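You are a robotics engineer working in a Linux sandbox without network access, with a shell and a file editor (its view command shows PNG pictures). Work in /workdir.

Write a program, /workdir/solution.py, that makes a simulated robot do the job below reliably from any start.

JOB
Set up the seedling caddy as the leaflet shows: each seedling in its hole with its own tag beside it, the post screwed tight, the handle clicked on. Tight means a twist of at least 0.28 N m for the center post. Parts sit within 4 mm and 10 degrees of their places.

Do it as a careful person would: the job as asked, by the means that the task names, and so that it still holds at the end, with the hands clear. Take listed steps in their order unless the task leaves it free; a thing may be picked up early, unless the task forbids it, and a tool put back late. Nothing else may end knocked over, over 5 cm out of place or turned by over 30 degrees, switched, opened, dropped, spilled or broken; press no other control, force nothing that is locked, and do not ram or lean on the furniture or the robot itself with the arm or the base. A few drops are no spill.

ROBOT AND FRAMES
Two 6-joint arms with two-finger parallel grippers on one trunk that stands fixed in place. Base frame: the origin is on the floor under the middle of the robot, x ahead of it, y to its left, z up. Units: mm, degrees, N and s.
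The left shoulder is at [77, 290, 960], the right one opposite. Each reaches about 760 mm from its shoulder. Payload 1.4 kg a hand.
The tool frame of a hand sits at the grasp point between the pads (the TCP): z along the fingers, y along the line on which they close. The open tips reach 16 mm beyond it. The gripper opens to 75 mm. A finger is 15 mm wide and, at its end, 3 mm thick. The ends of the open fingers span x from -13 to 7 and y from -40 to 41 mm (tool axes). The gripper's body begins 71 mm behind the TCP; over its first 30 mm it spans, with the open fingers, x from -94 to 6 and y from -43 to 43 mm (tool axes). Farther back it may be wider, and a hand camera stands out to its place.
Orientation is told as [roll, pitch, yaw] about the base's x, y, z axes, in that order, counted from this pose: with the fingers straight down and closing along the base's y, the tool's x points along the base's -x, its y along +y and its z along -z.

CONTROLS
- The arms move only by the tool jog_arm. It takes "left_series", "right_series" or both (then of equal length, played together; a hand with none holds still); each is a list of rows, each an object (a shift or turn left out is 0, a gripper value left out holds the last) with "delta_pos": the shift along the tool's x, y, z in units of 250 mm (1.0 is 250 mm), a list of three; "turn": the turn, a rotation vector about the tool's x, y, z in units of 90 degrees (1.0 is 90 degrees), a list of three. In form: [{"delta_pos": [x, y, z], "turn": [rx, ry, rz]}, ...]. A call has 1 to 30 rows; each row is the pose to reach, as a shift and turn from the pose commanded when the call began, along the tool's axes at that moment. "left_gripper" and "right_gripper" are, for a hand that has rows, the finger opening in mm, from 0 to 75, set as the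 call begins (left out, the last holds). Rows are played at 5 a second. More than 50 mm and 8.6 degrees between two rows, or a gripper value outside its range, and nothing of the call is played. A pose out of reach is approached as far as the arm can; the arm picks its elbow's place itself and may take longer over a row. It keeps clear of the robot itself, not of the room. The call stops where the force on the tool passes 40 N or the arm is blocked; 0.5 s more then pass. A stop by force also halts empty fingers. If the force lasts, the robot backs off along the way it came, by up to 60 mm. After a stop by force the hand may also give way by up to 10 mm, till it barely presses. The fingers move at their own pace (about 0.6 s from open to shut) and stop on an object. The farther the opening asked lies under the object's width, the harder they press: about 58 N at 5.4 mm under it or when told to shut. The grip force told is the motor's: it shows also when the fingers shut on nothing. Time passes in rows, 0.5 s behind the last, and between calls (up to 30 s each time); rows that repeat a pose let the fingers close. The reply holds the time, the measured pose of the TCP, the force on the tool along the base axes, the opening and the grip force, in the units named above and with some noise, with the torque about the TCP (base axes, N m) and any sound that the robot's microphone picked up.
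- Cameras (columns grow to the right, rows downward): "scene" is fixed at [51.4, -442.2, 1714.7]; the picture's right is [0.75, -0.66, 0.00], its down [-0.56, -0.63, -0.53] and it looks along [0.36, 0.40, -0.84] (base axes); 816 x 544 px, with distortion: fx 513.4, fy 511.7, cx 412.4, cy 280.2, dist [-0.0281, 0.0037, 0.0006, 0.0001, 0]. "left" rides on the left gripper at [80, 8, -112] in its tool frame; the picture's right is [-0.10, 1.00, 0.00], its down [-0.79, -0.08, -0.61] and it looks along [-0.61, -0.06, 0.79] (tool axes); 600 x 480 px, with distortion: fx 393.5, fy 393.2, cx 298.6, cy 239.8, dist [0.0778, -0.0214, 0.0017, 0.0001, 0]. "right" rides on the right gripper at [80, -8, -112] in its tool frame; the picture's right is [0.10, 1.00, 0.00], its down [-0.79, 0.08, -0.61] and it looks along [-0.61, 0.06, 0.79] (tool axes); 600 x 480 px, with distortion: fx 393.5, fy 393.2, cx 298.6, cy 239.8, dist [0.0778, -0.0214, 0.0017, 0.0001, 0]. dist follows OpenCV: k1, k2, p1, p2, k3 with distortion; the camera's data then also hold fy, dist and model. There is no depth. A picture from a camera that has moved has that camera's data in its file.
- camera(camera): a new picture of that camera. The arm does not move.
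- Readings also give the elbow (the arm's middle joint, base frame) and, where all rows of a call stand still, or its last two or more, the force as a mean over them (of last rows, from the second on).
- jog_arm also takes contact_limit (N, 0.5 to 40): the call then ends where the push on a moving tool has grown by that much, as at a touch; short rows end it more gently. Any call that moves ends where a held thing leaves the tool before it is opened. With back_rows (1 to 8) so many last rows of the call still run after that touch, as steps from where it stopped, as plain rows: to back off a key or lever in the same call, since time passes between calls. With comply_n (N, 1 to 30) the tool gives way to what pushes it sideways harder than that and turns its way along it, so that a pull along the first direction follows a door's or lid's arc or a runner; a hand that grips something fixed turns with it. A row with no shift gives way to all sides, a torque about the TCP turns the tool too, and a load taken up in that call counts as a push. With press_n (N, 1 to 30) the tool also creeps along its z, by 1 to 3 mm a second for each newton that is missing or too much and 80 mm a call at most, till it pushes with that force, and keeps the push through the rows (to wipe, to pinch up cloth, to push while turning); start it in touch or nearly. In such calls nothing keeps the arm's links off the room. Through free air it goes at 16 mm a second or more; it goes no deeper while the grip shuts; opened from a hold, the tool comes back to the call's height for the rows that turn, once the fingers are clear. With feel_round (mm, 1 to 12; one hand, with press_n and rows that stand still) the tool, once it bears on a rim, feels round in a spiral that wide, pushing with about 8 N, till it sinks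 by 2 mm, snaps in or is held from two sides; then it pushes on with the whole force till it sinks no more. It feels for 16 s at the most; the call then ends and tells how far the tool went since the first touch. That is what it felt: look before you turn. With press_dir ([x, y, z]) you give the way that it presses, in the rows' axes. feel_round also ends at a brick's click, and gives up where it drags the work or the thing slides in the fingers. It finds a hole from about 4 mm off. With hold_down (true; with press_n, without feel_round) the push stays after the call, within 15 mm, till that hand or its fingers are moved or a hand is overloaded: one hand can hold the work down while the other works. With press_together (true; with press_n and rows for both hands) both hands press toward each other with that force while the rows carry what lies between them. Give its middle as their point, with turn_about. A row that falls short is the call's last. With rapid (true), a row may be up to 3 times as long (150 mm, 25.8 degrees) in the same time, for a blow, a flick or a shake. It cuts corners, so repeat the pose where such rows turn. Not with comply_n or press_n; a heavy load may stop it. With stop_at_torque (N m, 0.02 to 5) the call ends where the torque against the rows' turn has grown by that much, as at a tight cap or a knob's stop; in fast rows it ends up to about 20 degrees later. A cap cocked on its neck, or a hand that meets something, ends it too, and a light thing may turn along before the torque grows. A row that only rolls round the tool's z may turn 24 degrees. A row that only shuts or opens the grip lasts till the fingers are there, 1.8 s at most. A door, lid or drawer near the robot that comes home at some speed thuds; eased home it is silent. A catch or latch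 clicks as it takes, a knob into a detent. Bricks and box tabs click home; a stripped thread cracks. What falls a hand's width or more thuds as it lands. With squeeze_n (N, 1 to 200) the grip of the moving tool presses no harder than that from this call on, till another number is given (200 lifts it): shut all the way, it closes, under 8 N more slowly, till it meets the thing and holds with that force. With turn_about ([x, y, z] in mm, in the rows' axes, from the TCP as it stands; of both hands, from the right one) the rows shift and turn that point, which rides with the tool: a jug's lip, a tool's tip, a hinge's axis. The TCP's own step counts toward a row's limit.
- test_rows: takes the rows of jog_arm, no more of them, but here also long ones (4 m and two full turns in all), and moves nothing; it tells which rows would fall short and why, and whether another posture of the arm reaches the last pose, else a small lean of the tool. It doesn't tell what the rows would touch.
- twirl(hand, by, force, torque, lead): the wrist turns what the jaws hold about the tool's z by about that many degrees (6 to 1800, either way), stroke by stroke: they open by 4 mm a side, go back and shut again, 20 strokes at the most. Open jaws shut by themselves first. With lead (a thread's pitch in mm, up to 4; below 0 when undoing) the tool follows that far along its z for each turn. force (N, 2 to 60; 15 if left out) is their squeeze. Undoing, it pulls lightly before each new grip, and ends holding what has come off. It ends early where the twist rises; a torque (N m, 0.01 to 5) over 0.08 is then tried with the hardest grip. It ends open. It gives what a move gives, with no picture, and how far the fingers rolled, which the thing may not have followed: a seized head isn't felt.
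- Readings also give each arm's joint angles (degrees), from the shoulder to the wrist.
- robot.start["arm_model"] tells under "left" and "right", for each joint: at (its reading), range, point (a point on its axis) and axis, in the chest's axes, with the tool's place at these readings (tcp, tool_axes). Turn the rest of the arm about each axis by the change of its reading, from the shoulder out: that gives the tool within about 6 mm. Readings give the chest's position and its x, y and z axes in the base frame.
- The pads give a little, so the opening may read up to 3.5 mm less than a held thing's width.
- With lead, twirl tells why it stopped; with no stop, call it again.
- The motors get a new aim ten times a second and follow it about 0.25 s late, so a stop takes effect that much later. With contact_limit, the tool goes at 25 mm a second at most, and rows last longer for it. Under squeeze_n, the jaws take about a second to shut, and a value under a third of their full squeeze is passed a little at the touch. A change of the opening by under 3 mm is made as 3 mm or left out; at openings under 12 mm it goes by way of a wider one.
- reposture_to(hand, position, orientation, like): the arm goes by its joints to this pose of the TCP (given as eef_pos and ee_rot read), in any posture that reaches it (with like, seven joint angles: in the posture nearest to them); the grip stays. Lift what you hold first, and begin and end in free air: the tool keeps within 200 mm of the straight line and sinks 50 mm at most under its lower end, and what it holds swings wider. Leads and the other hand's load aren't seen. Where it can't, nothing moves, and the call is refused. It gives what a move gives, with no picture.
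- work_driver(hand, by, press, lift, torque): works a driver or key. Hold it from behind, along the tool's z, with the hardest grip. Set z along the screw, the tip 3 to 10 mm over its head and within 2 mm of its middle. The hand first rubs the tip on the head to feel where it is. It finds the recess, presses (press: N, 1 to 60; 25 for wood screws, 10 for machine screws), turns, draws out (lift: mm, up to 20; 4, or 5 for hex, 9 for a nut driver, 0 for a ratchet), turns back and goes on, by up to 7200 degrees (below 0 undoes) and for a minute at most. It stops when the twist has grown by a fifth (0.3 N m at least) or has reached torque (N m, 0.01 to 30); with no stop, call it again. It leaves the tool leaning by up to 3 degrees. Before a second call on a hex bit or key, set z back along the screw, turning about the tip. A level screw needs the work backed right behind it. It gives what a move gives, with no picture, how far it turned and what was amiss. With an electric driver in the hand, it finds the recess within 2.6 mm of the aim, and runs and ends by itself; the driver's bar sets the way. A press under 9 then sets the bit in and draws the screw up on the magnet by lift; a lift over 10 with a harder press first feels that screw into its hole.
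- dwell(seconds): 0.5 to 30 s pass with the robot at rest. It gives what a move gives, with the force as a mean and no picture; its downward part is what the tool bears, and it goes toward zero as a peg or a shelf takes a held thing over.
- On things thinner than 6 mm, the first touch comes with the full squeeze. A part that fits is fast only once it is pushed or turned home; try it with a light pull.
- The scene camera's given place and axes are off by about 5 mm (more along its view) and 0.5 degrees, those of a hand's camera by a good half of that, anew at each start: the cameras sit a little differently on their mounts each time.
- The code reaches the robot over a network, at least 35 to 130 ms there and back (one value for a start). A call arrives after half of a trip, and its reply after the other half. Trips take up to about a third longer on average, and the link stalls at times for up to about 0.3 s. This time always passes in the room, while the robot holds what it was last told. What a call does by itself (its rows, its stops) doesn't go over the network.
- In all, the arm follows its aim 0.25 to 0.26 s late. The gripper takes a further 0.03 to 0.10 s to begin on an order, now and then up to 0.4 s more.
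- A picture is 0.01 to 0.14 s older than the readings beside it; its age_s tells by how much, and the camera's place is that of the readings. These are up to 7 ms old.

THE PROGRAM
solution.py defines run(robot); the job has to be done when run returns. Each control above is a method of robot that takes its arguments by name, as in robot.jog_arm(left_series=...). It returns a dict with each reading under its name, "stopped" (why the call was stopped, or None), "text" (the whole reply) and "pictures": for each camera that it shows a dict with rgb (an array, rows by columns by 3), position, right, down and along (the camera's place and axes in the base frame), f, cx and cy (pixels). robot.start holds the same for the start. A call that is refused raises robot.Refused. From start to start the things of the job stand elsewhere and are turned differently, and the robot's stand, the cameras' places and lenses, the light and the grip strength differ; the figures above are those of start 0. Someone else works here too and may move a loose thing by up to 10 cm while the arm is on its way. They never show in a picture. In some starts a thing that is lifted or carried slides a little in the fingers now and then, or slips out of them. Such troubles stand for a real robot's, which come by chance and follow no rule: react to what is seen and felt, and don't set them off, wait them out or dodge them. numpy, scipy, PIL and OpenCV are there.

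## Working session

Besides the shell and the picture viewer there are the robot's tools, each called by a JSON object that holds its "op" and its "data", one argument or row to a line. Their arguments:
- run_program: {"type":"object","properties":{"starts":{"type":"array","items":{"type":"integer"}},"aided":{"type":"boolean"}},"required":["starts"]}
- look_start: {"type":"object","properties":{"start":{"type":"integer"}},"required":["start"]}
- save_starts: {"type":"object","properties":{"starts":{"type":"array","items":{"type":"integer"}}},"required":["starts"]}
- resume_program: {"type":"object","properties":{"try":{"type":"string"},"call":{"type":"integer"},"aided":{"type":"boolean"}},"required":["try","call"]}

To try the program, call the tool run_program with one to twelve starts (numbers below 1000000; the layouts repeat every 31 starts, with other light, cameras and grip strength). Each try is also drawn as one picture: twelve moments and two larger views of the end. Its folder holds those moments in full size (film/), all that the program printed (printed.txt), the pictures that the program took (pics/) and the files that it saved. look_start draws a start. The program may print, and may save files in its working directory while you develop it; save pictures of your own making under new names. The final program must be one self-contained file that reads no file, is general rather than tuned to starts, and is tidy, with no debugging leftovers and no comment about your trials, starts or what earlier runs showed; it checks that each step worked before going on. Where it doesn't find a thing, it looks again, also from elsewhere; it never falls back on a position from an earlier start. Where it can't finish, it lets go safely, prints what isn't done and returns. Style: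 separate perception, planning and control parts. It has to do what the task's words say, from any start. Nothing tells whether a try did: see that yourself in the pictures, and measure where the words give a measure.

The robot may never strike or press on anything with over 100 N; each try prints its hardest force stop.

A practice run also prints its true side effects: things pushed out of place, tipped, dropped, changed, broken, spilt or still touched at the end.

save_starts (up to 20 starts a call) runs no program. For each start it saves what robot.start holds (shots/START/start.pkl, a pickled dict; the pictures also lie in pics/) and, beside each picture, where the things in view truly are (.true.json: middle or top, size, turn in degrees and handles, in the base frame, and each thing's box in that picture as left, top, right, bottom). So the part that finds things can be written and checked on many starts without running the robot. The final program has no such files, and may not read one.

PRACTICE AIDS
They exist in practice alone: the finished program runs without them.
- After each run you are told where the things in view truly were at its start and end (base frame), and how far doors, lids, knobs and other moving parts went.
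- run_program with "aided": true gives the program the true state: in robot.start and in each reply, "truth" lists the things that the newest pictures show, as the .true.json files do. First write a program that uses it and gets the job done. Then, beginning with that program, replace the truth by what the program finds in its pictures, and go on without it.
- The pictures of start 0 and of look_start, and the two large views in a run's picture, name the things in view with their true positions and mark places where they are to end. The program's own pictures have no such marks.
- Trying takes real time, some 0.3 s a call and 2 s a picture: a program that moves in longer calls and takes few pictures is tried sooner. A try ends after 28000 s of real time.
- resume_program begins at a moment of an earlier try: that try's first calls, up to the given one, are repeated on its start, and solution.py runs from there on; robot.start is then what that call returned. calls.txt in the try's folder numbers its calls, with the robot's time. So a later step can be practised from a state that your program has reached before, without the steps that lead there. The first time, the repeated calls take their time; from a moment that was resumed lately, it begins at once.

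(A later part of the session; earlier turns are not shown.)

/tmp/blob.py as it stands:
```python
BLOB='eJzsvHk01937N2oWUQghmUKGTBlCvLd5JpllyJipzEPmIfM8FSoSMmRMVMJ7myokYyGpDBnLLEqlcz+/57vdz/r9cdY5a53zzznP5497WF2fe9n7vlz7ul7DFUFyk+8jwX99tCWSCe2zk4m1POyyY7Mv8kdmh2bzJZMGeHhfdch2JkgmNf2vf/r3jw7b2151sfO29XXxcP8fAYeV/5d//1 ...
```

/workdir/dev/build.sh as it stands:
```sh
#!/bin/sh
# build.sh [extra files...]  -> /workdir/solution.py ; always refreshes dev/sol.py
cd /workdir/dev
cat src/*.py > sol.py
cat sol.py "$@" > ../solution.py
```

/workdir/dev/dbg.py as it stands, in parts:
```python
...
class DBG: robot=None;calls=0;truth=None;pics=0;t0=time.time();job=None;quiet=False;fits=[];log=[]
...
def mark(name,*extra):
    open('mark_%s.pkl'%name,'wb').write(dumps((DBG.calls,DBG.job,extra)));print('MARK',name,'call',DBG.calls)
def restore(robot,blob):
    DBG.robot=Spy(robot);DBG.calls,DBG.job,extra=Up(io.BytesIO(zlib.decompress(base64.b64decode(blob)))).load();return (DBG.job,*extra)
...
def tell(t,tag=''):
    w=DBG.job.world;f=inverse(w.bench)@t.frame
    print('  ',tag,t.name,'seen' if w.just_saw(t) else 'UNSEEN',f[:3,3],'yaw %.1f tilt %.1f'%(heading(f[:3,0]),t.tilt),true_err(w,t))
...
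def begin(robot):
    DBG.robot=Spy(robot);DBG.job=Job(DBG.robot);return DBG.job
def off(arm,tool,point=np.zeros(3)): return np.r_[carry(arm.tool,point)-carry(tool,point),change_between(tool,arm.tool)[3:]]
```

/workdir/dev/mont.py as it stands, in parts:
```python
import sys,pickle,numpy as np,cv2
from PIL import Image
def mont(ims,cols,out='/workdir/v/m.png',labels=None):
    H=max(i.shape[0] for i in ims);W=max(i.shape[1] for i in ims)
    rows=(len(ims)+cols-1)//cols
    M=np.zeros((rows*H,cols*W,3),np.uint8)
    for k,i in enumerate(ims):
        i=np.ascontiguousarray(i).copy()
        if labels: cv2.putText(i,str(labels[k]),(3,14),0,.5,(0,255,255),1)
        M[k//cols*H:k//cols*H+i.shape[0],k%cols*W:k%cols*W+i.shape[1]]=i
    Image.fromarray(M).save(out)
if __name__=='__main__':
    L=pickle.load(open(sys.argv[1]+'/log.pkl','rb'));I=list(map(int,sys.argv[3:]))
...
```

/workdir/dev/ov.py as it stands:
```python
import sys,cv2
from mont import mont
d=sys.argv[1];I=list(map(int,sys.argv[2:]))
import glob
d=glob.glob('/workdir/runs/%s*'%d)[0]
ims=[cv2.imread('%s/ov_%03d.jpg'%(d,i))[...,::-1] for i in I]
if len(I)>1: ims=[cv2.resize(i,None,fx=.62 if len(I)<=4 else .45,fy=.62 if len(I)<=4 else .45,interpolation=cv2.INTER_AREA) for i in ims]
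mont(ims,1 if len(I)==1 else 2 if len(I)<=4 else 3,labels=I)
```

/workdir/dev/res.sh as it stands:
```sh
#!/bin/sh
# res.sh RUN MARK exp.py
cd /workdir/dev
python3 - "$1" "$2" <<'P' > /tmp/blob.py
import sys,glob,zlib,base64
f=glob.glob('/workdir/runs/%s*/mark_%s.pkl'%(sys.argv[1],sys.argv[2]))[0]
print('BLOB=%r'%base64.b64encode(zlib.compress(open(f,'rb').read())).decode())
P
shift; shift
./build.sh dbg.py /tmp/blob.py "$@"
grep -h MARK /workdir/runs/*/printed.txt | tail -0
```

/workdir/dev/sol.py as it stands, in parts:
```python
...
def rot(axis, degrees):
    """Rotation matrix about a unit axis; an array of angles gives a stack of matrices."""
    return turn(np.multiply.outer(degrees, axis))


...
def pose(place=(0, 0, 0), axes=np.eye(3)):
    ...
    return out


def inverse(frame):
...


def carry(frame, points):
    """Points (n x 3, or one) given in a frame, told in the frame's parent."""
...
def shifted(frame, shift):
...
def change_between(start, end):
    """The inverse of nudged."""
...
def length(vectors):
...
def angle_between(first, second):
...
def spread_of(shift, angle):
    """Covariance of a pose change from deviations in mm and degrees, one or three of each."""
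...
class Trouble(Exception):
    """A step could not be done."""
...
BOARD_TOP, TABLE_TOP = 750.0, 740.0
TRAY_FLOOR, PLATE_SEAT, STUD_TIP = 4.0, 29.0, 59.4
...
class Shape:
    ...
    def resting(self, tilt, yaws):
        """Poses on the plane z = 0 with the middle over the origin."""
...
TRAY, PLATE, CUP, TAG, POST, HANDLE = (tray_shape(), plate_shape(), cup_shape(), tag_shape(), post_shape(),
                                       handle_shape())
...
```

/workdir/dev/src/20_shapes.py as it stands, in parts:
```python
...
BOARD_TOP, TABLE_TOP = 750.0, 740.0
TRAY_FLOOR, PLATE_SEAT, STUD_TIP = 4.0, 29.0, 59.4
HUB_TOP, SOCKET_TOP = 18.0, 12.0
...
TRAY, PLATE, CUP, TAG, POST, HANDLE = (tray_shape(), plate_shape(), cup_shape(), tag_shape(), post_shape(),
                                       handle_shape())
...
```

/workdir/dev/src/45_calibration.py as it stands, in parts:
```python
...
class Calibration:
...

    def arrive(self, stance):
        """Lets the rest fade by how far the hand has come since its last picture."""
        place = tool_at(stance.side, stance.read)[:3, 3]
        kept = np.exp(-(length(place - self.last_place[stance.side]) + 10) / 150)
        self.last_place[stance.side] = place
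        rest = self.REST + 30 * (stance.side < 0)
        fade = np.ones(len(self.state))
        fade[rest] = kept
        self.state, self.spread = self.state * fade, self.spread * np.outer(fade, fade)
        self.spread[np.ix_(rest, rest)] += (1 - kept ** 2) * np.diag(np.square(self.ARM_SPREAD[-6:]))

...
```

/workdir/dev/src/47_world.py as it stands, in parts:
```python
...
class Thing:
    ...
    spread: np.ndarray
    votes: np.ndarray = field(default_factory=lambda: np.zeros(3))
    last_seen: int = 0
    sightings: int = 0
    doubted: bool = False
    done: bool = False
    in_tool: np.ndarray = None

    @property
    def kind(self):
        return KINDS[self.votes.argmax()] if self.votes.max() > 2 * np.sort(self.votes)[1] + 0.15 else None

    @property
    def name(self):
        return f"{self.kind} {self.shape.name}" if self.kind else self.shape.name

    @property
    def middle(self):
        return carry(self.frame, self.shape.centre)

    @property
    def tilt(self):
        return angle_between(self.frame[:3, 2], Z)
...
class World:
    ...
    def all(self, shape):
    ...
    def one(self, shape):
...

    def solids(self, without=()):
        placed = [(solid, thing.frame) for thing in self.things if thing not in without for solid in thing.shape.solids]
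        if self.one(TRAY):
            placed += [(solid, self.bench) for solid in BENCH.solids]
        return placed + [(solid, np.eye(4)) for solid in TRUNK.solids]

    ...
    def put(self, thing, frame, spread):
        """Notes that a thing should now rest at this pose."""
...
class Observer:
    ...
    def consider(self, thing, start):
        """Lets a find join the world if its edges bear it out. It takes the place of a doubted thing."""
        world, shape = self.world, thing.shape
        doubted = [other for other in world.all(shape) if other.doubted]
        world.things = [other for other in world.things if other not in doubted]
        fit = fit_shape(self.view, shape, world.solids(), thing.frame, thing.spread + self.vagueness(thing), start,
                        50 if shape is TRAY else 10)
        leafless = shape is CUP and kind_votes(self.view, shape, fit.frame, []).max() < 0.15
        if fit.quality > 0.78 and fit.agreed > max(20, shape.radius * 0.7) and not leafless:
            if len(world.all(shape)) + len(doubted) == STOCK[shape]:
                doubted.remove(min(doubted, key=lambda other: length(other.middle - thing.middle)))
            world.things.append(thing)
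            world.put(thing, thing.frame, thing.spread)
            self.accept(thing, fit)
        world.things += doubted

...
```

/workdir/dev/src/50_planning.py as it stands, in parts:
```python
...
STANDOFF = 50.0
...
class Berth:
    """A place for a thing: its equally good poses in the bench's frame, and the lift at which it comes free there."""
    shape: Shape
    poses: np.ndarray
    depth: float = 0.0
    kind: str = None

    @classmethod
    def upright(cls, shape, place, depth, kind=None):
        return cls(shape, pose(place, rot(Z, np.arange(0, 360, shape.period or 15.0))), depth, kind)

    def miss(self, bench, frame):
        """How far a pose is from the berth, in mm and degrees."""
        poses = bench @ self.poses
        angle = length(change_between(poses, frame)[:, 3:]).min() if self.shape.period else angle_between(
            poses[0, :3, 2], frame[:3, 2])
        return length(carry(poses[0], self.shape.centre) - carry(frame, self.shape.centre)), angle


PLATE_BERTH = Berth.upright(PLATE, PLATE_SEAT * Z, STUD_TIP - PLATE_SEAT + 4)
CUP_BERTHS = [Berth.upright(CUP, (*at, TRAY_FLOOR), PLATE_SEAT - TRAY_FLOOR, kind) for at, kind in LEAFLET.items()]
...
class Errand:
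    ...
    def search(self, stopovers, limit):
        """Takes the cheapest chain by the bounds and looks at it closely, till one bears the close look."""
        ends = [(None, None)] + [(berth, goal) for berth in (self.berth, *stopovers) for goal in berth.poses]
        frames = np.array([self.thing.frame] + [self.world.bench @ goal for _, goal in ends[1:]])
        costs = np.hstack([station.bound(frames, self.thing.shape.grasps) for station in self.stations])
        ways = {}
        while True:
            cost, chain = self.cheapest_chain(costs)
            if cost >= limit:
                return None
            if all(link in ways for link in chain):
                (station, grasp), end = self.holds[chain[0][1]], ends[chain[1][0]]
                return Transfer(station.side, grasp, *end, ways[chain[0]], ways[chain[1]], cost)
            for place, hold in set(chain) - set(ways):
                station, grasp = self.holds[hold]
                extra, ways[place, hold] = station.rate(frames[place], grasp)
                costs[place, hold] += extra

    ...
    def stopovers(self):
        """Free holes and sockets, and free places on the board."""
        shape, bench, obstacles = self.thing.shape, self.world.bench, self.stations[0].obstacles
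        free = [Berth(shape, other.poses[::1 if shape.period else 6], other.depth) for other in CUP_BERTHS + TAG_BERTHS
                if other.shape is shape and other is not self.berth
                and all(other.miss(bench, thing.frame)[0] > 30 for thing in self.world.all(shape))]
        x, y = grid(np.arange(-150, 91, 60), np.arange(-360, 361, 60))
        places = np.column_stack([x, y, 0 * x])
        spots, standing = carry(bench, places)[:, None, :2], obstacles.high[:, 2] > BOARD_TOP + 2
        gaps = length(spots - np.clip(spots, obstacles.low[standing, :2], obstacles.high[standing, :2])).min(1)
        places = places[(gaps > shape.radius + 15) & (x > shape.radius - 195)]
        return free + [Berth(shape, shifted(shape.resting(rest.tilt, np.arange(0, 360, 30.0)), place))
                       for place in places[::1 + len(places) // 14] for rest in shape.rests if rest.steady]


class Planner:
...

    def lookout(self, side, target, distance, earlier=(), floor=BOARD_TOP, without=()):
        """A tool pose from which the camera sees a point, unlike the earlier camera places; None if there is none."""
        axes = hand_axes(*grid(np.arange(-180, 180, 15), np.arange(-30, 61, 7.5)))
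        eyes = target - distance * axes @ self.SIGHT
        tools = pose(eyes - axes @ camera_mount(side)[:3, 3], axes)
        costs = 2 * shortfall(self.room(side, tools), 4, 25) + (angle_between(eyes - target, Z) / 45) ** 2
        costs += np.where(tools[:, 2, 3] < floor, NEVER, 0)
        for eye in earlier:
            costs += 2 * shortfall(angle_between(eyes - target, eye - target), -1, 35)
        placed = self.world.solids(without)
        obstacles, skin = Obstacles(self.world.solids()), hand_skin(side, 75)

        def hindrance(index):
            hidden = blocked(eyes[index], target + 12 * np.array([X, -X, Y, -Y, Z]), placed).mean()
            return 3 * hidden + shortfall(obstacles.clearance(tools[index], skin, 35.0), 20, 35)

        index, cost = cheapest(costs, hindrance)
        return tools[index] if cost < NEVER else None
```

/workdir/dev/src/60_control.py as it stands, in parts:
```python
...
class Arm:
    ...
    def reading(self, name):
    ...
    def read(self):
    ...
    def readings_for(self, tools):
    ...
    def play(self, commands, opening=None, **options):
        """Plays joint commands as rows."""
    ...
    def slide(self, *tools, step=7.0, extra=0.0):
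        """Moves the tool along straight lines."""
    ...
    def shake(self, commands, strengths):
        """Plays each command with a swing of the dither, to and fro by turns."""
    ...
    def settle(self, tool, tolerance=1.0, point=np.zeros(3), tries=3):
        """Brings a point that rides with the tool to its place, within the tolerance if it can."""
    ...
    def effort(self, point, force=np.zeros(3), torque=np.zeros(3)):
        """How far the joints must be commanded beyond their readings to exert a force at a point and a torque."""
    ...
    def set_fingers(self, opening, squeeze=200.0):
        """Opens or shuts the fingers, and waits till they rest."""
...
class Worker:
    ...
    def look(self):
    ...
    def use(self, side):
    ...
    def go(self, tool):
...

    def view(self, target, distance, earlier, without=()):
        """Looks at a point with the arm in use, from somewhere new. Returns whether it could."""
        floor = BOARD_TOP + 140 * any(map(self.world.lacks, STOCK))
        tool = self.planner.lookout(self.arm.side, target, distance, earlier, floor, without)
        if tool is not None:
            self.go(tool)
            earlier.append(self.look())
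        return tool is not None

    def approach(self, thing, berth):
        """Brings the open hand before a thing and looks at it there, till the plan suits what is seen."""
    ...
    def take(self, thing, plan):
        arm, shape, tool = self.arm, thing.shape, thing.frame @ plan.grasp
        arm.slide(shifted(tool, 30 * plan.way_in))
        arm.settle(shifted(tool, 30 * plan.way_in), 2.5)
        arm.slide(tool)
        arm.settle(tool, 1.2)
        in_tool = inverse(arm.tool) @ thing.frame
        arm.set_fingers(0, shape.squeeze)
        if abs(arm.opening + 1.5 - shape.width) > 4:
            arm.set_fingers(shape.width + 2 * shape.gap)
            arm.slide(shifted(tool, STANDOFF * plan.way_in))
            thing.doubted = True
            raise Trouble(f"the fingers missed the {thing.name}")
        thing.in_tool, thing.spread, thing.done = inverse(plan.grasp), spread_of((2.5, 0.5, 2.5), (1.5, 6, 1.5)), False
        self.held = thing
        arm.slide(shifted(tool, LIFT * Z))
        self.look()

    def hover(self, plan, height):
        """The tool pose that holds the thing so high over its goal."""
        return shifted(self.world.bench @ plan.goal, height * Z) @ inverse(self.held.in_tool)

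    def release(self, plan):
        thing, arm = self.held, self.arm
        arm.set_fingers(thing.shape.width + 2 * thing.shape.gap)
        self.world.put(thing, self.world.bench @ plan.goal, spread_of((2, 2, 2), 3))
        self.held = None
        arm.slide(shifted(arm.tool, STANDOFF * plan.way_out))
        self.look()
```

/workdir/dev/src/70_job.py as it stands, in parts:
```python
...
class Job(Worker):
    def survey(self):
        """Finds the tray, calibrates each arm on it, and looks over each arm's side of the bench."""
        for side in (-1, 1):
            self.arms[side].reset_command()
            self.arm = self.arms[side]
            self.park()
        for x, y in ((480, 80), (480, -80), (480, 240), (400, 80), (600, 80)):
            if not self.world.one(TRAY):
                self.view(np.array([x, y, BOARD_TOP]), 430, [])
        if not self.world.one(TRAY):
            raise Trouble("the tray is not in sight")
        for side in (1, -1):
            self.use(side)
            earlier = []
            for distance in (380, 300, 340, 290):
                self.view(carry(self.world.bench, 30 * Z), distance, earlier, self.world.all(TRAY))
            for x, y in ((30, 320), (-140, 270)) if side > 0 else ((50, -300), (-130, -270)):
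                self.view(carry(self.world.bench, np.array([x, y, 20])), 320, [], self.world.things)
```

{"op": "resume_program", "data": {
  "try": "runs/011_start4",
  "call": 52,
  "aided": true
}}

```text
start 4: the program ran to its end; ended at 209 s after 48 calls; force stops 0; side effects: caddy plate is still touched; picture: runs/012_start4/film.png
truly, at the start (base frame, mm): cup plate middle [488.0, 419.0, 764.0], turned 6.0 degrees; collard seedling middle [499.0, -111.0, 794.0], turned -100.0 degrees; collard tag middle [309.0, -280.0, 778.0], turned -90.0 degrees; kohlrabi seedling middle [382.0, -105.0, 794.0], turned -21.0 degrees; kohlrabi tag middle [259.0, -280.0, 778.0], turned -90.0 degrees; mustard seedling middle [499.0, -195.0, 795.0], turned -88.0 degrees; mustard tag middle [259.0, -110.0, 778.0], turned -90.0 degrees; mustard seedling middle [419.0, -290.0, 795.0], turned 4.0 degrees; mustard tag middle [309.0, -195.0, 778.0], turned -90.0 degrees; collard seedling middle [368.0, -200.0, 794.0], turned 48.0 degrees; collard tag middle [309.0, -110.0, 778.0], turned -90.0 degrees; kohlrabi seedling middle [532.0, -335.0, 794.0], turned -149.0 degrees; kohlrabi tag middle [259.0, -195.0, 778.0], turned -90.0 degrees; center post middle [277.0, 354.0, 762.0], turned 149.0 degrees; carry handle middle [255.0, 457.0, 761.0], turned 141.0 degrees; caddy board middle [394.0, 80.0, 754.0], turned -90.0 degrees
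truly, at the end (base frame, mm): cup plate middle [413.0, 82.0, 806.0], turned -90.0 degrees; collard seedling middle [499.0, -111.0, 794.0], turned -100.0 degrees; kohlrabi seedling middle [382.0, -105.0, 794.0], turned -21.0 degrees; mustard seedling middle [499.0, -195.0, 795.0], turned -88.0 degrees; mustard seedling middle [419.0, -290.0, 795.0], turned 4.0 degrees; collard seedling middle [368.0, -200.0, 794.0], turned 48.0 degrees; collard tag middle [309.0, -110.0, 778.0], turned -90.0 degrees; kohlrabi seedling middle [532.0, -335.0, 794.0], turned -149.0 degrees; center post middle [277.0, 354.0, 762.0], turned 149.0 degrees; carry handle middle [255.0, 457.0, 761.0], turned 141.0 degrees; green drip tray middle [413.0, 81.0, 780.0], turned -90.0 degrees; caddy board middle [394.0, 80.0, 754.0], turned -90.0 degrees; leaflet middle [703.0, 0.0, 873.0], turned -88.0 degrees; dosing cup middle [604.0, -680.0, 925.0], turned -90.0 degrees; lock ring middle [604.0, -680.0, 899.0], turned -90.0 degrees; red tray middle [614.0, -490.0, 752.0], turned -90.0 degrees
[ 0. -0.] up [-0.09  1.11  4.32] down [ -2.01  -1.07 -12.51] [-4.6, 1.8, -0.7]
[-0. -0.] up [-1.26 -0.3  -0.76] down [-0.13  0.28 -6.92] [0.0, 0.0, 0.5]
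[1.88 2.48] up [ 0.12  1.35 -0.39] down [ 0.78  0.44 -4.89] [-0.6, -1.6, -0.3]
[0.64 1.38] up [-0.71  2.59 -2.25] down [-0.06  0.31 -8.11] [0.4, -0.2, -0.1]
[0.26 2.61] up [-1.67  2.05 -3.41] down [-0.52  1.3  -8.53] [-1.5, 0.9, -0.8]
[ 1.9  -2.98] up [ 3.12 -2.99  5.25] down [ 3.03 -3.27  0.23] [5.6, -1.8, 8.1]
[ 2.14 -2.8 ] up [ 0.33 -0.62  0.94] down [ 0.49 -0.92 -9.3 ] [0.4, -0.5, -0.8]
[ 1.38 -1.95] up [ 0.72  0.29 -1.47] down [ -0.05  -0.62 -10.3 ] [2.8, -1.1, -1.8]
[2.18 0.25] up [-0.43  0.59 -2.22] down [ 0.59  0.32 -7.97] [-0.2, -0.1, -1.6]
[-1.2  -0.46] up [-1.83  0.88 -4.34] down [ -0.68   1.16 -10.39] [2.0, -0.8, -1.9]
[-2.83 -2.25] up [-2.15  0.91 -2.42] down [-1.05 -0.41 -7.01] [-0.5, 0.3, 0.2]
[1.02 0.88] up [-1.64 -0.15 -1.2 ] down [-0.52 -0.4  -8.58] [0.1, 0.9, 0.1]
[ 0.69 -0.7 ] up [-1.79  0.06 -1.18] down [-1.37 -0.41 -9.36] [0.5, -0.5, -0.4]
[2.98 2.89] up [-0.08  1.87 -1.64] down [ 0.44  0.43 -4.39] [-0.3, -0.8, 1.0]
[1.11 0.9 ] up [-1.41  1.98 -1.44] down [-0.6  -0.21 -8.09] [-1.9, 0.1, -0.9]
[ 1.13 -0.67] up [0.52 0.01 0.34] down [ 1.04  0.34 -4.06] [-0.1, -0.8, 0.4]
[-2.19  1.33] up [-2.31  1.35 -1.48] down [ -0.98   0.1  -11.5 ] [3.9, -1.3, -1.1]
[ 0.15 -1.14] up [-0.65  0.72 -0.05] down [-0.1  -0.17 -9.15] [0.7, -1.1, -0.5]
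[-0.08  2.34] up [-2.59  2.05 -1.25] down [-1.09  1.03 -9.36] [2.0, -1.6, -0.1]
[ 2.6  -0.85] up [ 1.96 -1.1   3.56] down [ 2.85 -1.42  0.25] [2.0, -1.6, 8.2]
[ 0.43 -1.07] up [ 0.53 -0.28  0.96] down [  0.15   0.02 -10.15] [0.3, 0.1, 0.7]
[ 0.57 -0.97] up [ 0.18  0.58 -1.32] down [ 0.31  0.12 -6.05] [-0.5, 0.4, 0.3]
[-0.65  2.34] up [-1.97  1.85 -4.46] down [ -1.54   1.22 -10.69] [1.1, -0.5, -0.9]
[-1.64  0.74] up [-2.75  1.53 -1.77] down [ -1.47   0.71 -10.63] [2.5, -0.9, -0.9]
```

```bash
cd /workdir/dev; python3 - <<'E'
s=open('src/47_world.py').read()
s=s.replace('''    def solids(self, without=()):''','''    @property
    def caddy(self):
        """The frame of the berths: the tray's, told by the plate once that covers it."""
        frame = self.one(PLATE).frame @ pose(-PLATE_SEAT * Z) if self.covered else self.one(TRAY).frame
        return frame @ pose(axes=rot(Z, 180 * (frame[0, 0] < 0)))

    def solids(self, without=()):''')
s=s.replace('''        if fit.quality > 0.78 and fit.agreed > max(20, shape.radius * 0.7) and not leafless:''','''        twice = any(length(other.middle - carry(fit.frame, shape.centre)) < 25 for other in world.all(shape))
        if fit.quality > 0.78 and fit.agreed > max(20, shape.radius * 0.7) and not leafless and not twice:''')
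open('src/47_world.py','w').write(s)
s=open('src/45_calibration.py').read()
s=s.replace('''    def arrive(self, stance):''','''    def loosen(self, shape, spread):
        """Allows for a landmark having been pushed."""
        self.spread[np.ix_(self.LANDMARKS[shape], self.LANDMARKS[shape])] += spread

    def arrive(self, stance):''')
open('src/45_calibration.py','w').write(s)
s=open('src/50_planning.py').read()
s=s.replace("poses in the bench's frame","poses in the caddy's frame").replace("def miss(self, bench, frame)","def miss(self, caddy, frame)").replace("poses = bench @ self.poses","poses = caddy @ self.poses")
s=s.replace("[self.world.bench @ goal for","[self.world.caddy @ goal for")
s=s.replace("shape, bench, obstacles = self.thing.shape, self.world.bench, self.stations[0].obstacles","shape, bench, caddy = self.thing.shape, self.world.bench, self.world.caddy\n        obstacles = self.stations[0].obstacles")
s=s.replace("other.miss(bench,","other.miss(caddy,").replace("[Berth(shape, shifted(shape.resting(","[Berth(shape, inverse(caddy) @ bench @ shifted(shape.resting(")
s=s.replace("def lookout(self, side, target, distance, earlier=(), floor=BOARD_TOP, without=()):","def lookout(self, side, target, distance, earlier, floor, without, toward):")
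s=s.replace("(angle_between(eyes - target, Z) / 45) ** 2","(angle_between(eyes - target, toward) / 35) ** 2")
open('src/50_planning.py','w').write(s)
s=open('src/60_control.py').read()
s=s.replace("def view(self, target, distance, earlier, without=()):","def view(self, target, distance, earlier, without=(), toward=Z):").replace("earlier, floor, without)","earlier, floor, without, toward)")
s=s.replace("return shifted(self.world.bench @ plan.goal, height * Z)","return shifted(self.world.caddy @ plan.goal, height * Z)")
a=s.index("    def release(self, plan):")
s=s[:a]+'''    def height(self, plan):
        """How high the held thing is over its goal."""
        return (self.arm.tool @ self.held.in_tool - self.world.caddy @ plan.goal)[2, 3]

    def enter(self, plan):
        """Pecks round the mouth of a berth till the held thing goes in."""
        arm, depth, tip = self.arm, plan.berth.depth, self.held.in_tool[:3, 3]
        for count in range(20):
            offset = 0.6 * np.sqrt(count) * rot(Z, 137.5 * count) @ X
            arm.slide(shifted(self.hover(plan, depth + 5), offset))
            arm.settle(shifted(self.hover(plan, depth + 5), offset), 1.2, tip, 2)
            self.note("above", plan)
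            arm.slide(shifted(self.hover(plan, depth - 7), offset), step=4)
            self.note("pecked", plan)
            if self.height(plan) < depth - 3:
                return
        raise Trouble(f"the {self.held.name} does not go in")

    def set_down(self, plan):
        arm, thing = self.arm, self.held
        self.go(self.hover(plan, plan.berth.depth + 20))
        self.look()
        if plan.berth.depth:
            self.enter(plan)
        arm.slide(self.hover(plan, -3))
        self.note("lowered", plan)
        arm.shake(arm.readings_for(self.hover(plan, -3)) + arm.effort(thing.middle, -1.5 * Z), np.linspace(1, 0.5, 4))
        self.note("shaken", plan)
        arm.play(np.tile(arm.read, (2, 1)))
        arm.set_fingers(thing.shape.width + 2 * thing.shape.gap)
        self.world.put(thing, self.world.caddy @ plan.goal, spread_of((2, 2, 1.5), (2, 2, 3)))
        self.held, thing.done = None, plan.berth is PLATE_BERTH
        if self.world.covered:
            self.world.calibration.loosen(PLATE, spread_of((0.4, 0.4, 0.05), (0.02, 0.02, 0.3)))
        arm.slide(shifted(arm.tool, STANDOFF * plan.way_out))
        self.look()

    def note(self, word, plan):
        print("    ", word, off(self.arm, self.hover(plan, 0), self.held.in_tool[:3, 3]), self.arm.reading("contact_force"))
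'''
open('src/60_control.py','w').write(s)
s=open('src/70_job.py').read()
a=s.index("            for x, y in ((30, 320)")
s=s[:a]+'''            for x, y in ((30, 320), (-140, 270)) if side > 0 else ((50, -260), (70, -420), (-130, -230), (-130, -320)):
                self.view(carry(self.world.bench, np.array([x, y, 20])), 320, [], self.world.things, Z - 0.7 * X)

    def choose(self, berth, berths):
        """The loose thing for a berth. Of twins, the left one goes to the left berth."""
        world = self.world
        loose = [thing for thing in world.all(berth.shape) if thing.kind == berth.kind
                 and not any(other.kind == berth.kind and other.miss(world.caddy, thing.frame)[0] < 6 for other in berths)]
        leftward = sum(berth.poses[0, 1, 3] - other.poses[0, 1, 3] for other in berths if other.kind == berth.kind)
        return max(loose, key=lambda thing: leftward * thing.middle[1], default=None)

    def bring(self, thing, berth):
        for _ in range(4):
            plan = self.approach(thing, berth)
            print("plan", thing.name, plan.side, plan.cost, plan.goal[:3, 3]); tell(thing, "before")
            self.take(thing, plan)
            print("    width", self.arm.opening, self.arm.reading("finger_force"), change_between(inverse(plan.grasp), thing.in_tool)); tell(thing, "held")
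            self.set_down(plan)
            tell(thing, "after")
            if plan.berth is berth:
                return
'''
open('src/70_job.py','w').write(s)
E
cat > e1.py <<'E'
def run(robot):
    j=begin(robot);j.survey();w=j.world
    for t in w.things[1:]: tell(t)
    mark('survey')
    j.bring(w.one(PLATE),PLATE_BERTH);mark('plate')
    for b in CUP_BERTHS: j.bring(j.choose(b,CUP_BERTHS),b)
    mark('cups');print(DBG.clock,time.time()-DBG.t0)
E
./build.sh dbg.py e1.py
```

```text
(no output)
```

{"op": "run_program", "data": {
  "starts": [4],
  "aided": true
}}

```text
start 4: the program crashed; ended at 174 s after 72 calls; force stops 0; side effects: none; picture: runs/013_start4/film.png
truly, at the start (base frame, mm): cup plate middle [488.0, 419.0, 764.0], turned 6.0 degrees; collard seedling middle [499.0, -111.0, 794.0], turned -100.0 degrees; collard tag middle [309.0, -280.0, 778.0], turned -90.0 degrees; kohlrabi seedling middle [382.0, -105.0, 794.0], turned -21.0 degrees; kohlrabi tag middle [259.0, -280.0, 778.0], turned -90.0 degrees; mustard seedling middle [499.0, -195.0, 795.0], turned -88.0 degrees; mustard tag middle [259.0, -110.0, 778.0], turned -90.0 degrees; mustard seedling middle [419.0, -290.0, 795.0], turned 4.0 degrees; mustard tag middle [309.0, -195.0, 778.0], turned -90.0 degrees; collard seedling middle [368.0, -200.0, 794.0], turned 48.0 degrees; collard tag middle [309.0, -110.0, 778.0], turned -90.0 degrees; kohlrabi seedling middle [532.0, -335.0, 794.0], turned -149.0 degrees; kohlrabi tag middle [259.0, -195.0, 778.0], turned -90.0 degrees; center post middle [277.0, 354.0, 762.0], turned 149.0 degrees; carry handle middle [255.0, 457.0, 761.0], turned 141.0 degrees; caddy board middle [394.0, 80.0, 754.0],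 turned -90.0 degrees
truly, at the end (base frame, mm): cup plate middle [414.0, 81.0, 783.0], turned -90.0 degrees; collard seedling middle [499.0, -111.0, 794.0], turned -100.0 degrees; mustard seedling middle [499.0, -195.0, 795.0], turned -88.0 degrees; mustard tag middle [259.0, -110.0, 778.0], turned -90.0 degrees; mustard seedling middle [419.0, -290.0, 795.0], turned 4.0 degrees; collard seedling middle [368.0, -200.0, 794.0], turned 48.0 degrees; kohlrabi seedling middle [532.0, -335.0, 794.0], turned -149.0 degrees; center post middle [277.0, 354.0, 762.0], turned 149.0 degrees; carry handle middle [255.0, 457.0, 761.0], turned 141.0 degrees; green drip tray middle [414.0, 80.0, 780.0], turned -90.0 degrees; leaflet middle [703.0, 0.0, 873.0], turned -88.0 degrees; caddy board middle [394.0, 80.0, 754.0], turned -90.0 degrees; red tray middle [614.0, -490.0, 752.0], turned -90.0 degrees
0.46  0.85]
    collard tag seen [-102.39 -188.51   -0.96] yaw 0.2 tilt 1.6 true [-105. -190.   28.] yaw -90.0 tilt 0 err [ 1.96  1.05 -0.97]
    mustard tag seen [ -98.07 -274.77   -0.82] yaw 0.1 tilt 8.5 true [-105. -275.   28.] yaw -90.0 tilt 0 err [ 2.8   0.19 -1.13]
    collard tag seen [-102.25 -360.31   -1.16] yaw 0.5 tilt 1.2 true [-105. -360.   28.] yaw -90.0 tilt 0 err [ 2.15 -0.28 -1.16]
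    kohlrabi tag seen [-152.17 -274.87   -1.25] yaw -0.0 tilt 1.7 true [-155. -275.   28.] yaw -90.0 tilt 0 err [ 2.    0.2  -1.27]
    kohlrabi tag seen [-152.32 -360.15   -1.32] yaw 0.6 tilt 1.3 true [-155. -360.   28.] yaw -90.0 tilt 0 err [ 2.07 -0.29 -1.33]
MARK survey call 35
 pic 16 c39 L 0.1s 15 Pl | pl:264/266 
plan plate 1 0.08605830809650106 [ 0.  0. 29.]
   before plate seen [ 73.97 339.    10.88] yaw 95.9 tilt 0.2 true [ 74. 339.  14.] yaw 6.0 tilt 0 err [-0.04 -0.    0.38]
 pic 17 c48 L 0.1s 15 Pl | pl:194/201 
    width 23.0 52.8 [ 0.41 -0.01  0.41 -0.05 -0.02  0.11]
   held plate seen [ 72.88 337.39  41.  ] yaw 95.8 tilt 0.6 true [ 73. 339.  44.] yaw 6.0 tilt 1 err [-0.08 -1.61  0.5 ]
 pic 18 c50 L 0.1s 15 SePl | pl:194/199 
     above [-1.95  0.98 34.72  0.49  0.29 -0.02] [-6.2, 2.7, -1.9]
     pecked [ 0.58 -0.5  30.52 -0.01 -0.09  0.01] [0.2, -0.1, 0.5]
     lowered [ 0.05 -0.34  0.9  -0.03 -0.1   0.02] [1.7, -0.9, 2.1]
     shaken [ 0.6   0.    0.82 -0.04 -0.08  0.13] [2.2, -1.0, 2.5]
 pic 19 c60 L 0.3s 15 SePl | pl:260/264 
   after plate seen [ 0.48  0.65 30.29] yaw -0.0 tilt 0.1 true [ 0.  1. 33.] yaw -90.0 tilt 0 err [ 0.48 -0.35  0.79]
MARK plate call 60
 pic 20 c64 R 0.2s 15 SeSeSeSe |  
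plan mustard seedling -1 1.056187772076925 [43. 80.  4.]
   before mustard seedling seen [  84.4  -272.81    1.14] yaw -16.0 tilt 0.1 true [  85. -275.   45.] yaw -88.0 tilt 0 err [-0.56  2.28  0.14]
Traceback (most recent call last):
  File "solution.py", line 1758, in run
    for b in CUP_BERTHS: j.bring(j.choose(b,CUP_BERTHS),b)
                         ~~~~~~~^^^^^^^^^^^^^^^^^^^^^^^^^^
  File "solution.py", line 1680, in bring
    self.take(thing, plan)
    ~~~~~~~~~^^^^^^^^^^^^^
  File "solution.py", line 1593, in take
    raise Trouble(f"the fingers missed the {thing.name}")
<run_path>.Trouble: the fingers missed the mustard seedling
```

```bash
cd /workdir/dev; cat > e2.py <<'E'
def run(robot):
    j,=restore(robot,BLOB);w=j.world;b=CUP_BERTHS[0];t=j.choose(b,CUP_BERTHS);p=j.approach(t,b);a=j.arm;tool=t.frame@p.grasp
    a.slide(shifted(tool,30*p.way_in));print(off(a,shifted(tool,30*p.way_in)));a.settle(shifted(tool,30*p.way_in),2.5);a.slide(tool);print(off(a,tool));a.settle(tool,1.2);print(off(a,tool));j.look()
    a.play(np.tile(a.command,(1,1)),0,squeeze_n=6)
    for i in range(12):
        print(DBG.clock,a.opening,a.reading('finger_force'),DBG.last['text'][:0]);a.play(np.tile(a.command,(1,1)))
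    j.look();tell(t)
    print(DBG.last.keys())
    a.slide(shifted(tool,40*Z));print(a.opening,a.reading('finger_force'),DBG.last['text']);j.look();tell(t)
E
./res.sh 013 plate e2.py
```

```text
(no output)
```

{"op": "resume_program", "data": {
  "try": "runs/013_start4",
  "call": 60,
  "aided": true
}}

```text
start 4: the program ran to its end; ended at 180 s after 25 calls; force stops 0; side effects: caddy plant2 is still touched; picture: runs/014_start4/film.png
truly, at the start (base frame, mm): cup plate middle [488.0, 419.0, 764.0], turned 6.0 degrees; collard seedling middle [499.0, -111.0, 794.0], turned -100.0 degrees; collard tag middle [309.0, -280.0, 778.0], turned -90.0 degrees; kohlrabi seedling middle [382.0, -105.0, 794.0], turned -21.0 degrees; kohlrabi tag middle [259.0, -280.0, 778.0], turned -90.0 degrees; mustard seedling middle [499.0, -195.0, 795.0], turned -88.0 degrees; mustard tag middle [259.0, -110.0, 778.0], turned -90.0 degrees; mustard seedling middle [419.0, -290.0, 795.0], turned 4.0 degrees; mustard tag middle [309.0, -195.0, 778.0], turned -90.0 degrees; collard seedling middle [368.0, -200.0, 794.0], turned 48.0 degrees; collard tag middle [309.0, -110.0, 778.0], turned -90.0 degrees; kohlrabi seedling middle [532.0, -335.0, 794.0], turned -149.0 degrees; kohlrabi tag middle [259.0, -195.0, 778.0], turned -90.0 degrees; center post middle [277.0, 354.0, 762.0], turned 149.0 degrees; carry handle middle [255.0, 457.0, 761.0], turned 141.0 degrees; caddy board middle [394.0, 80.0, 754.0], turned -90.0 degrees
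truly, at the end (base frame, mm): cup plate middle [414.0, 81.0, 783.0], turned -90.0 degrees; collard seedling middle [499.0, -111.0, 794.0], turned -100.0 degrees; mustard seedling middle [497.0, -196.0, 832.0], turned -88.0 degrees; mustard tag middle [259.0, -110.0, 778.0], turned -90.0 degrees; mustard seedling middle [419.0, -290.0, 795.0], turned 4.0 degrees; collard tag middle [309.0, -110.0, 778.0], turned -90.0 degrees; kohlrabi seedling middle [532.0, -335.0, 794.0], turned -149.0 degrees; center post middle [277.0, 354.0, 762.0], turned 149.0 degrees; carry handle middle [255.0, 457.0, 761.0], turned 141.0 degrees; leaflet middle [703.0, 0.0, 873.0], turned -88.0 degrees; green drip tray middle [414.0, 80.0, 780.0], turned -90.0 degrees; caddy board middle [394.0, 80.0, 754.0], turned -90.0 degrees; red tray middle [614.0, -490.0, 752.0], turned -90.0 degrees
 pic 20 c64 R 0.2s 15 SeSeSeSeSe |  
[ 0.1   0.79 -0.65  0.06 -0.03  0.12]
[ 0.38  0.88 -0.   -0.11 -0.34 -0.01]
[-0.85 -0.13 -1.11 -0.04  0.19 -0.02]
 pic 21 c69 R 0.2s 15 SeSeSe | se:29/42 
168.1 44.3 7.7 
168.8 43.9 6.1 
169.6 43.9 6.2 
170.4 43.9 5.5 
171.2 43.9 5.6 
172.0 43.9 5.9 
172.7 43.9 6.1 
173.5 43.9 5.7 
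174.3 43.9 6.2 
175.1 43.9 5.6 
175.8 43.9 5.8 
176.6 43.9 6.0 
 pic 22 c83 R 0.2s 15 SeSeSe | se:26/42 se:28/45 
    mustard seedling seen [  83.94 -273.78    1.1 ] yaw -16.0 tilt 0.4 
dict_keys(['stopped', 'text', 'taken', 'truth', 'pictures'])
43.9 6.1 clock: 179.9
left_eef_pos: [256.8, 472.6, 1004.9]
left_ee_rot: [0.2, -10.9, 40.1]
left_contact_force: [1.3, 0.2, 0.3]
left_torque: [0.02, -0.03, -0.01]
left_grip_width: 40.1
left_finger_force: 0.0
left_joint angles: [-41.1, -2.5, 0.0, 100.5, 71.1, 90.0, -1.0]
left_elbow: [67.0, 306.1, 1224.2]
right_eef_pos: [497.8, -187.5, 840.7]
right_ee_rot: [3.4, -36.7, -65.8]
right_contact_force: [-0.7, -0.4, -1.6]
right_torque: [0.03, -0.03, 0.02]
right_grip_width: 43.9
right_finger_force: 6.1
right_joint angles: [22.5, 40.5, 0.0, 83.4, 50.5, 126.5, 85.3]
right_elbow: [236.8, -227.0, 1160.9]
right joints allow a turn about the tool's z of: [30.0, -210.0]
chest position: [-0.1, -0.1, 959.9]
chest axes: [[1.0, 0.0, 0.0], [0.0, 1.0, 0.0], [0.0, 0.0, 1.0]]
 pic 23 c85 R 0.4s 15 Se | se:9/75 se:20/39 DOUBT mustard seedling
    mustard seedling UNSEEN [  83.94 -273.78    1.1 ] yaw -16.0 tilt 0.4
```

```bash
cd /workdir; python3 dev/ov.py 014 20 21 22 23
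```

```text
(no output)
```

View /workdir/v/m.png

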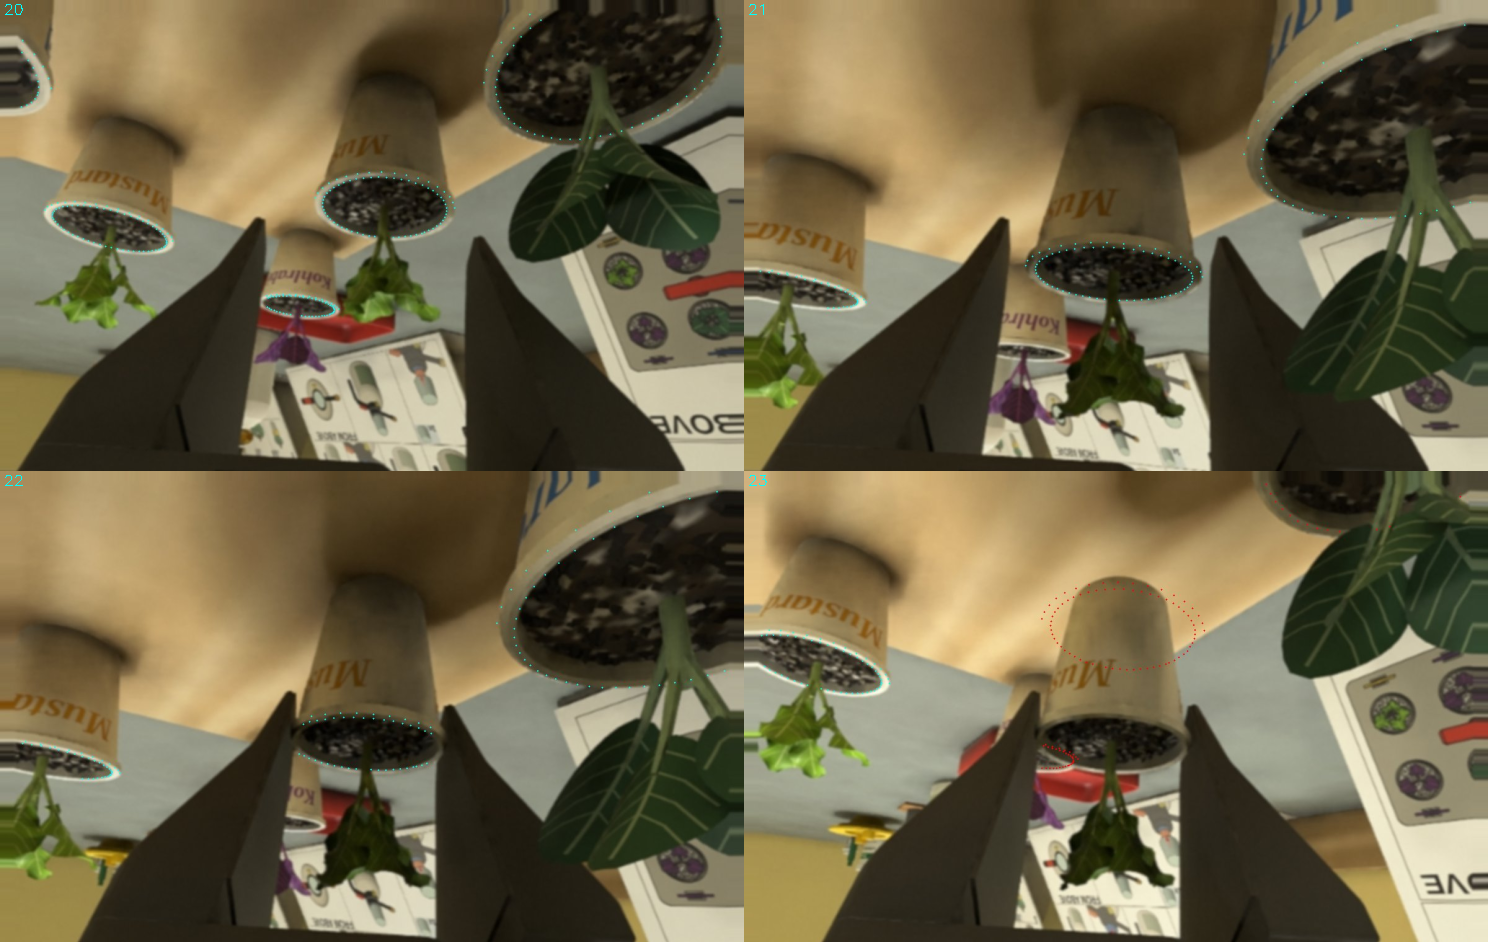

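```bash
cd /workdir/dev; python3 - <<'E'
s=open('src/60_control.py').read()
s=s.replace("if abs(arm.opening + 1.5 - shape.width) > 4:","if not 0.75 * shape.width < arm.opening < shape.width + 3:")
open('src/60_control.py','w').write(s)
s=open('src/20_shapes.py').read()
s=s.replace("4.0, 29.0, 59.4","4.0, 29.5, 59.4")
open('src/20_shapes.py','w').write(s)
E
cat > e2.py <<'E'
def run(robot):
    j,=restore(robot,BLOB);w=j.world
    for b,q in zip(CUP_BERTHS,(3,4,5,6,6,6)):
        CUP.squeeze=q;t=j.choose(b,CUP_BERTHS)
        while t is None:
            j.use(-1);j.view(carry(w.bench,np.array([90,-400,30])),300,[]);t=j.choose(b,CUP_BERTHS)
        j.bring(t,b)
    mark('cups');print(DBG.clock,time.time()-DBG.t0)
E
./res.sh 013 plate e2.py
```

```text
(no output)
```

{"op": "resume_program", "data": {
  "try": "runs/013_start4",
  "call": 60,
  "aided": true
}}

```text
start 4: the program ran to its end; ended at 547 s after 155 calls; force stops 0; side effects: none; picture: runs/015_start4/film.png
truly, at the start (base frame, mm): cup plate middle [488.0, 419.0, 764.0], turned 6.0 degrees; collard seedling middle [499.0, -111.0, 794.0], turned -100.0 degrees; collard tag middle [309.0, -280.0, 778.0], turned -90.0 degrees; kohlrabi seedling middle [382.0, -105.0, 794.0], turned -21.0 degrees; kohlrabi tag middle [259.0, -280.0, 778.0], turned -90.0 degrees; mustard seedling middle [499.0, -195.0, 795.0], turned -88.0 degrees; mustard tag middle [259.0, -110.0, 778.0], turned -90.0 degrees; mustard seedling middle [419.0, -290.0, 795.0], turned 4.0 degrees; mustard tag middle [309.0, -195.0, 778.0], turned -90.0 degrees; collard seedling middle [368.0, -200.0, 794.0], turned 48.0 degrees; collard tag middle [309.0, -110.0, 778.0], turned -90.0 degrees; kohlrabi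 seedling middle [532.0, -335.0, 794.0], turned -149.0 degrees; kohlrabi tag middle [259.0, -195.0, 778.0], turned -90.0 degrees; center post middle [277.0, 354.0, 762.0], turned 149.0 degrees; carry handle middle [255.0, 457.0, 761.0], turned 141.0 degrees; caddy board middle [394.0, 80.0, 754.0], turned -90.0 degrees
truly, at the end (base frame, mm): cup plate middle [413.0, 81.0, 783.0], turned -90.0 degrees; collard seedling middle [369.0, 160.0, 798.0], turned -158.0 degrees; kohlrabi seedling middle [370.0, 81.0, 799.0], turned -175.0 degrees; mustard seedling middle [457.0, 162.0, 799.0], turned 4.0 degrees; mustard tag middle [259.0, -110.0, 778.0], turned -90.0 degrees; mustard seedling middle [370.0, 2.0, 799.0], turned 2.0 degrees; kohlrabi seedling middle [456.0, 2.0, 798.0], turned -113.0 degrees; center post middle [277.0, 354.0, 762.0], turned 149.0 degrees; carry handle middle [255.0, 457.0, 761.0], turned 141.0 degrees; green drip tray middle [414.0, 80.0, 780.0], turned -90.0 degrees; caddy board middle [394.0, 80.0, 754.0], turned -90.0 degrees; leaflet middle [703.0, 0.0, 873.0], turned -88.0 degrees
0.03] [1.1, 2.4, -0.6]
     pecked [-0.76 -0.38 20.19  0.2   0.1   0.08] [0.8, 0.5, 0.7]
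     lowered [-0.64  0.59  0.26  0.41 -0.14  0.13] [-0.6, -1.4, 1.6]
     shaken [-0.69  0.59  0.2   0.1  -0.21  0.19] [-0.6, 0.8, 1.8]
 pic 35 c168 R 0.7s 16 SePlSeSePo | pl:119/138 DOUBT mustard tag
   after collard seedling seen [-44.99  79.18   5.72] yaw -59.9 tilt 0.1 true [-46.  79.  48.] yaw -158.0 tilt 1 err [1.05 0.16 1.72]
 pic 36 c171 R 0.4s 16 SePlTaSeTaSeTa | pl:114/125 ta:19/30 ta:27/45 
plan kohlrabi seedling -1 0.02839798998976014 [-43.   0.   4.]
   before kohlrabi seedling seen [ -30.51 -185.91    2.38] yaw 3.4 tilt 0.1 true [ -32. -185.   44.] yaw -21.0 tilt 0 err [ 1.38 -0.94  2.38]
 pic 37 c180 R 0.4s 16 SePlSeTaSeTa | pl:75/81 se:33/42 ta:25/42 
    width 43.9 6.2 [-3.34 -0.29  0.76 -0.34 -2.78 -0.07]
   held kohlrabi seedling seen [ -33.09 -183.89   35.93] yaw 3.5 tilt 2.9 true [ -32. -185.   78.] yaw -21.0 tilt 0 err [ 0.49 -0.43  1.87]
 pic 38 c183 R 0.3s 16 SeSePlSeSe | pl:200/207 se:28/43 se:6/17 
     above [-0.68 -0.88 31.25 -0.15  0.01  0.17] [-1.8, -1.7, -0.8]
     pecked [ 0.97  1.35 19.18  0.13 -0.36  0.24] [0.1, 0.6, 0.5]
     lowered [ 1.51  2.    1.4   0.38 -0.54  0.14] [0.8, 0.4, 3.2]
     shaken [ 0.91  2.56  1.43  0.81 -0.32 -0.01] [-0.8, -0.3, 0.1]
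 pic 39 c192 R 0.2s 16 SeSePlSeSeSe | pl:189/202 
   after kohlrabi seedling seen [-43.79   3.26   7.32] yaw -149.9 tilt 3.1 true [-44.   1.  49.] yaw -175.0 tilt 6 err [1.44 0.19 2.25]
 pic 40 c195 R 0.1s 16 Se |  
plan mustard seedling -1 1.3528760577325884e-05 [-43. -80.   4.]
   before mustard seedling seen [   4.4  -369.73    1.9 ] yaw 2.8 tilt 0.4 true [   5. -370.   45.] yaw 4.0 tilt 0 err [-0.87  0.29  0.89]
 pic 41 c203 R 0.1s 16 Se | se:28/36 
    width 44.8 4.4 [-3.   -0.02 -2.   -0.4  -2.97 -0.17]
   held mustard seedling seen [   5.96 -369.65   37.25] yaw 3.0 tilt 3.1 true [   5. -370.   78.] yaw 4.0 tilt 0 err [-1.44  0.13  3.18]
 pic 42 c205 R 0.3s 16 SePlSeSeSe | pl:176/185 se:27/36 
     above [ 0.33  0.49 30.77 -0.08 -0.12 -0.06] [0.8, 0.1, -1.7]
     pecked [ 0.88  1.01 21.23  0.21 -0.35 -0.09] [0.6, 0.2, 1.4]
     lowered [ 1.66  1.61  1.79  0.41 -0.57 -0.11] [-1.6, -1.1, 2.5]
     shaken [ 1.17  1.49  1.69  0.7  -0.29  0.05] [-0.2, -0.4, 0.9]
 pic 43 c215 R 0.3s 16 SeSePlSeSeSe | pl:160/171 
   after mustard seedling seen [-44.15 -77.92   6.71] yaw 0.4 tilt 0.4 true [-44. -78.  49.] yaw 2.0 tilt 2 err [-0.13 -0.26  1.71]
MARK cups call 215
546.5 438.95759630203247
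```

```bash
cd /workdir; grep -E "width|held|after" runs/015_start4/printed.txt | cut -c1-150 | head -12; python3 dev/ov.py 015 33 35 38 43
```

```text
    width 43.7 6.5 [-0.63 -0.28  0.52 -0.54  0.58  0.31]
   held mustard seedling seen [  81.51 -273.38   33.29] yaw -15.8 tilt 0.5 true [  83. -276.   77.] yaw -88.0 tilt 0 err [-1.2   2.37  0.28]
   after mustard seedling seen [41.13 81.82  5.95] yaw 75.5 tilt 0.5 true [44. 82. 49.] yaw 3.0 tilt 0 err [-3.04 -0.51  0.94]
    width 44.3 5.6 [-2.71  0.15  1.84  0.46 -0.15 -0.17]
   held collard seedling seen [ -47.59 -279.06   35.52] yaw -11.8 tilt 0.9 true [ -46. -280.   80.] yaw 48.0 tilt 1 err [-2.17  0.6  -0.48]
   after collard seedling seen [41.33  1.01  6.51] yaw -75.1 tilt 0.3 true [43.  1. 48.] yaw -15.0 tilt 0 err [-1.66 -0.24  2.51]
    width 44.5 4.9 [-0.86  0.32  1.06  0.46 -0.13 -0.05]
   held kohlrabi seedling seen [ 115.85 -415.54   31.94] yaw -5.4 tilt 0.5 true [ 115. -415.   74.] yaw -149.0 tilt 0 err [ 1.22 -0.36  1.94]
   after kohlrabi seedling seen [ 42.51 -76.71   6.75] yaw 29.9 tilt 0.4 true [ 42. -78.  48.] yaw -113.0 tilt 1 err [0.22 1.11 2.74]
    width 43.9 5.2 [-2.97 -0.27  0.13  0.46 -1.99 -0.19]
   held collard seedling seen [  80.82 -189.66   34.13] yaw -2.4 tilt 2.1 true [  81. -192.   77.] yaw -100.0 tilt 0 err [0.04 0.73 1.1 ]
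   after collard seedling seen [-44.99  79.18   5.72] yaw -59.9 tilt 0.1 true [-46.  79.  48.] yaw -158.0 tilt 1 err [1.05 0.16 1.72]
```

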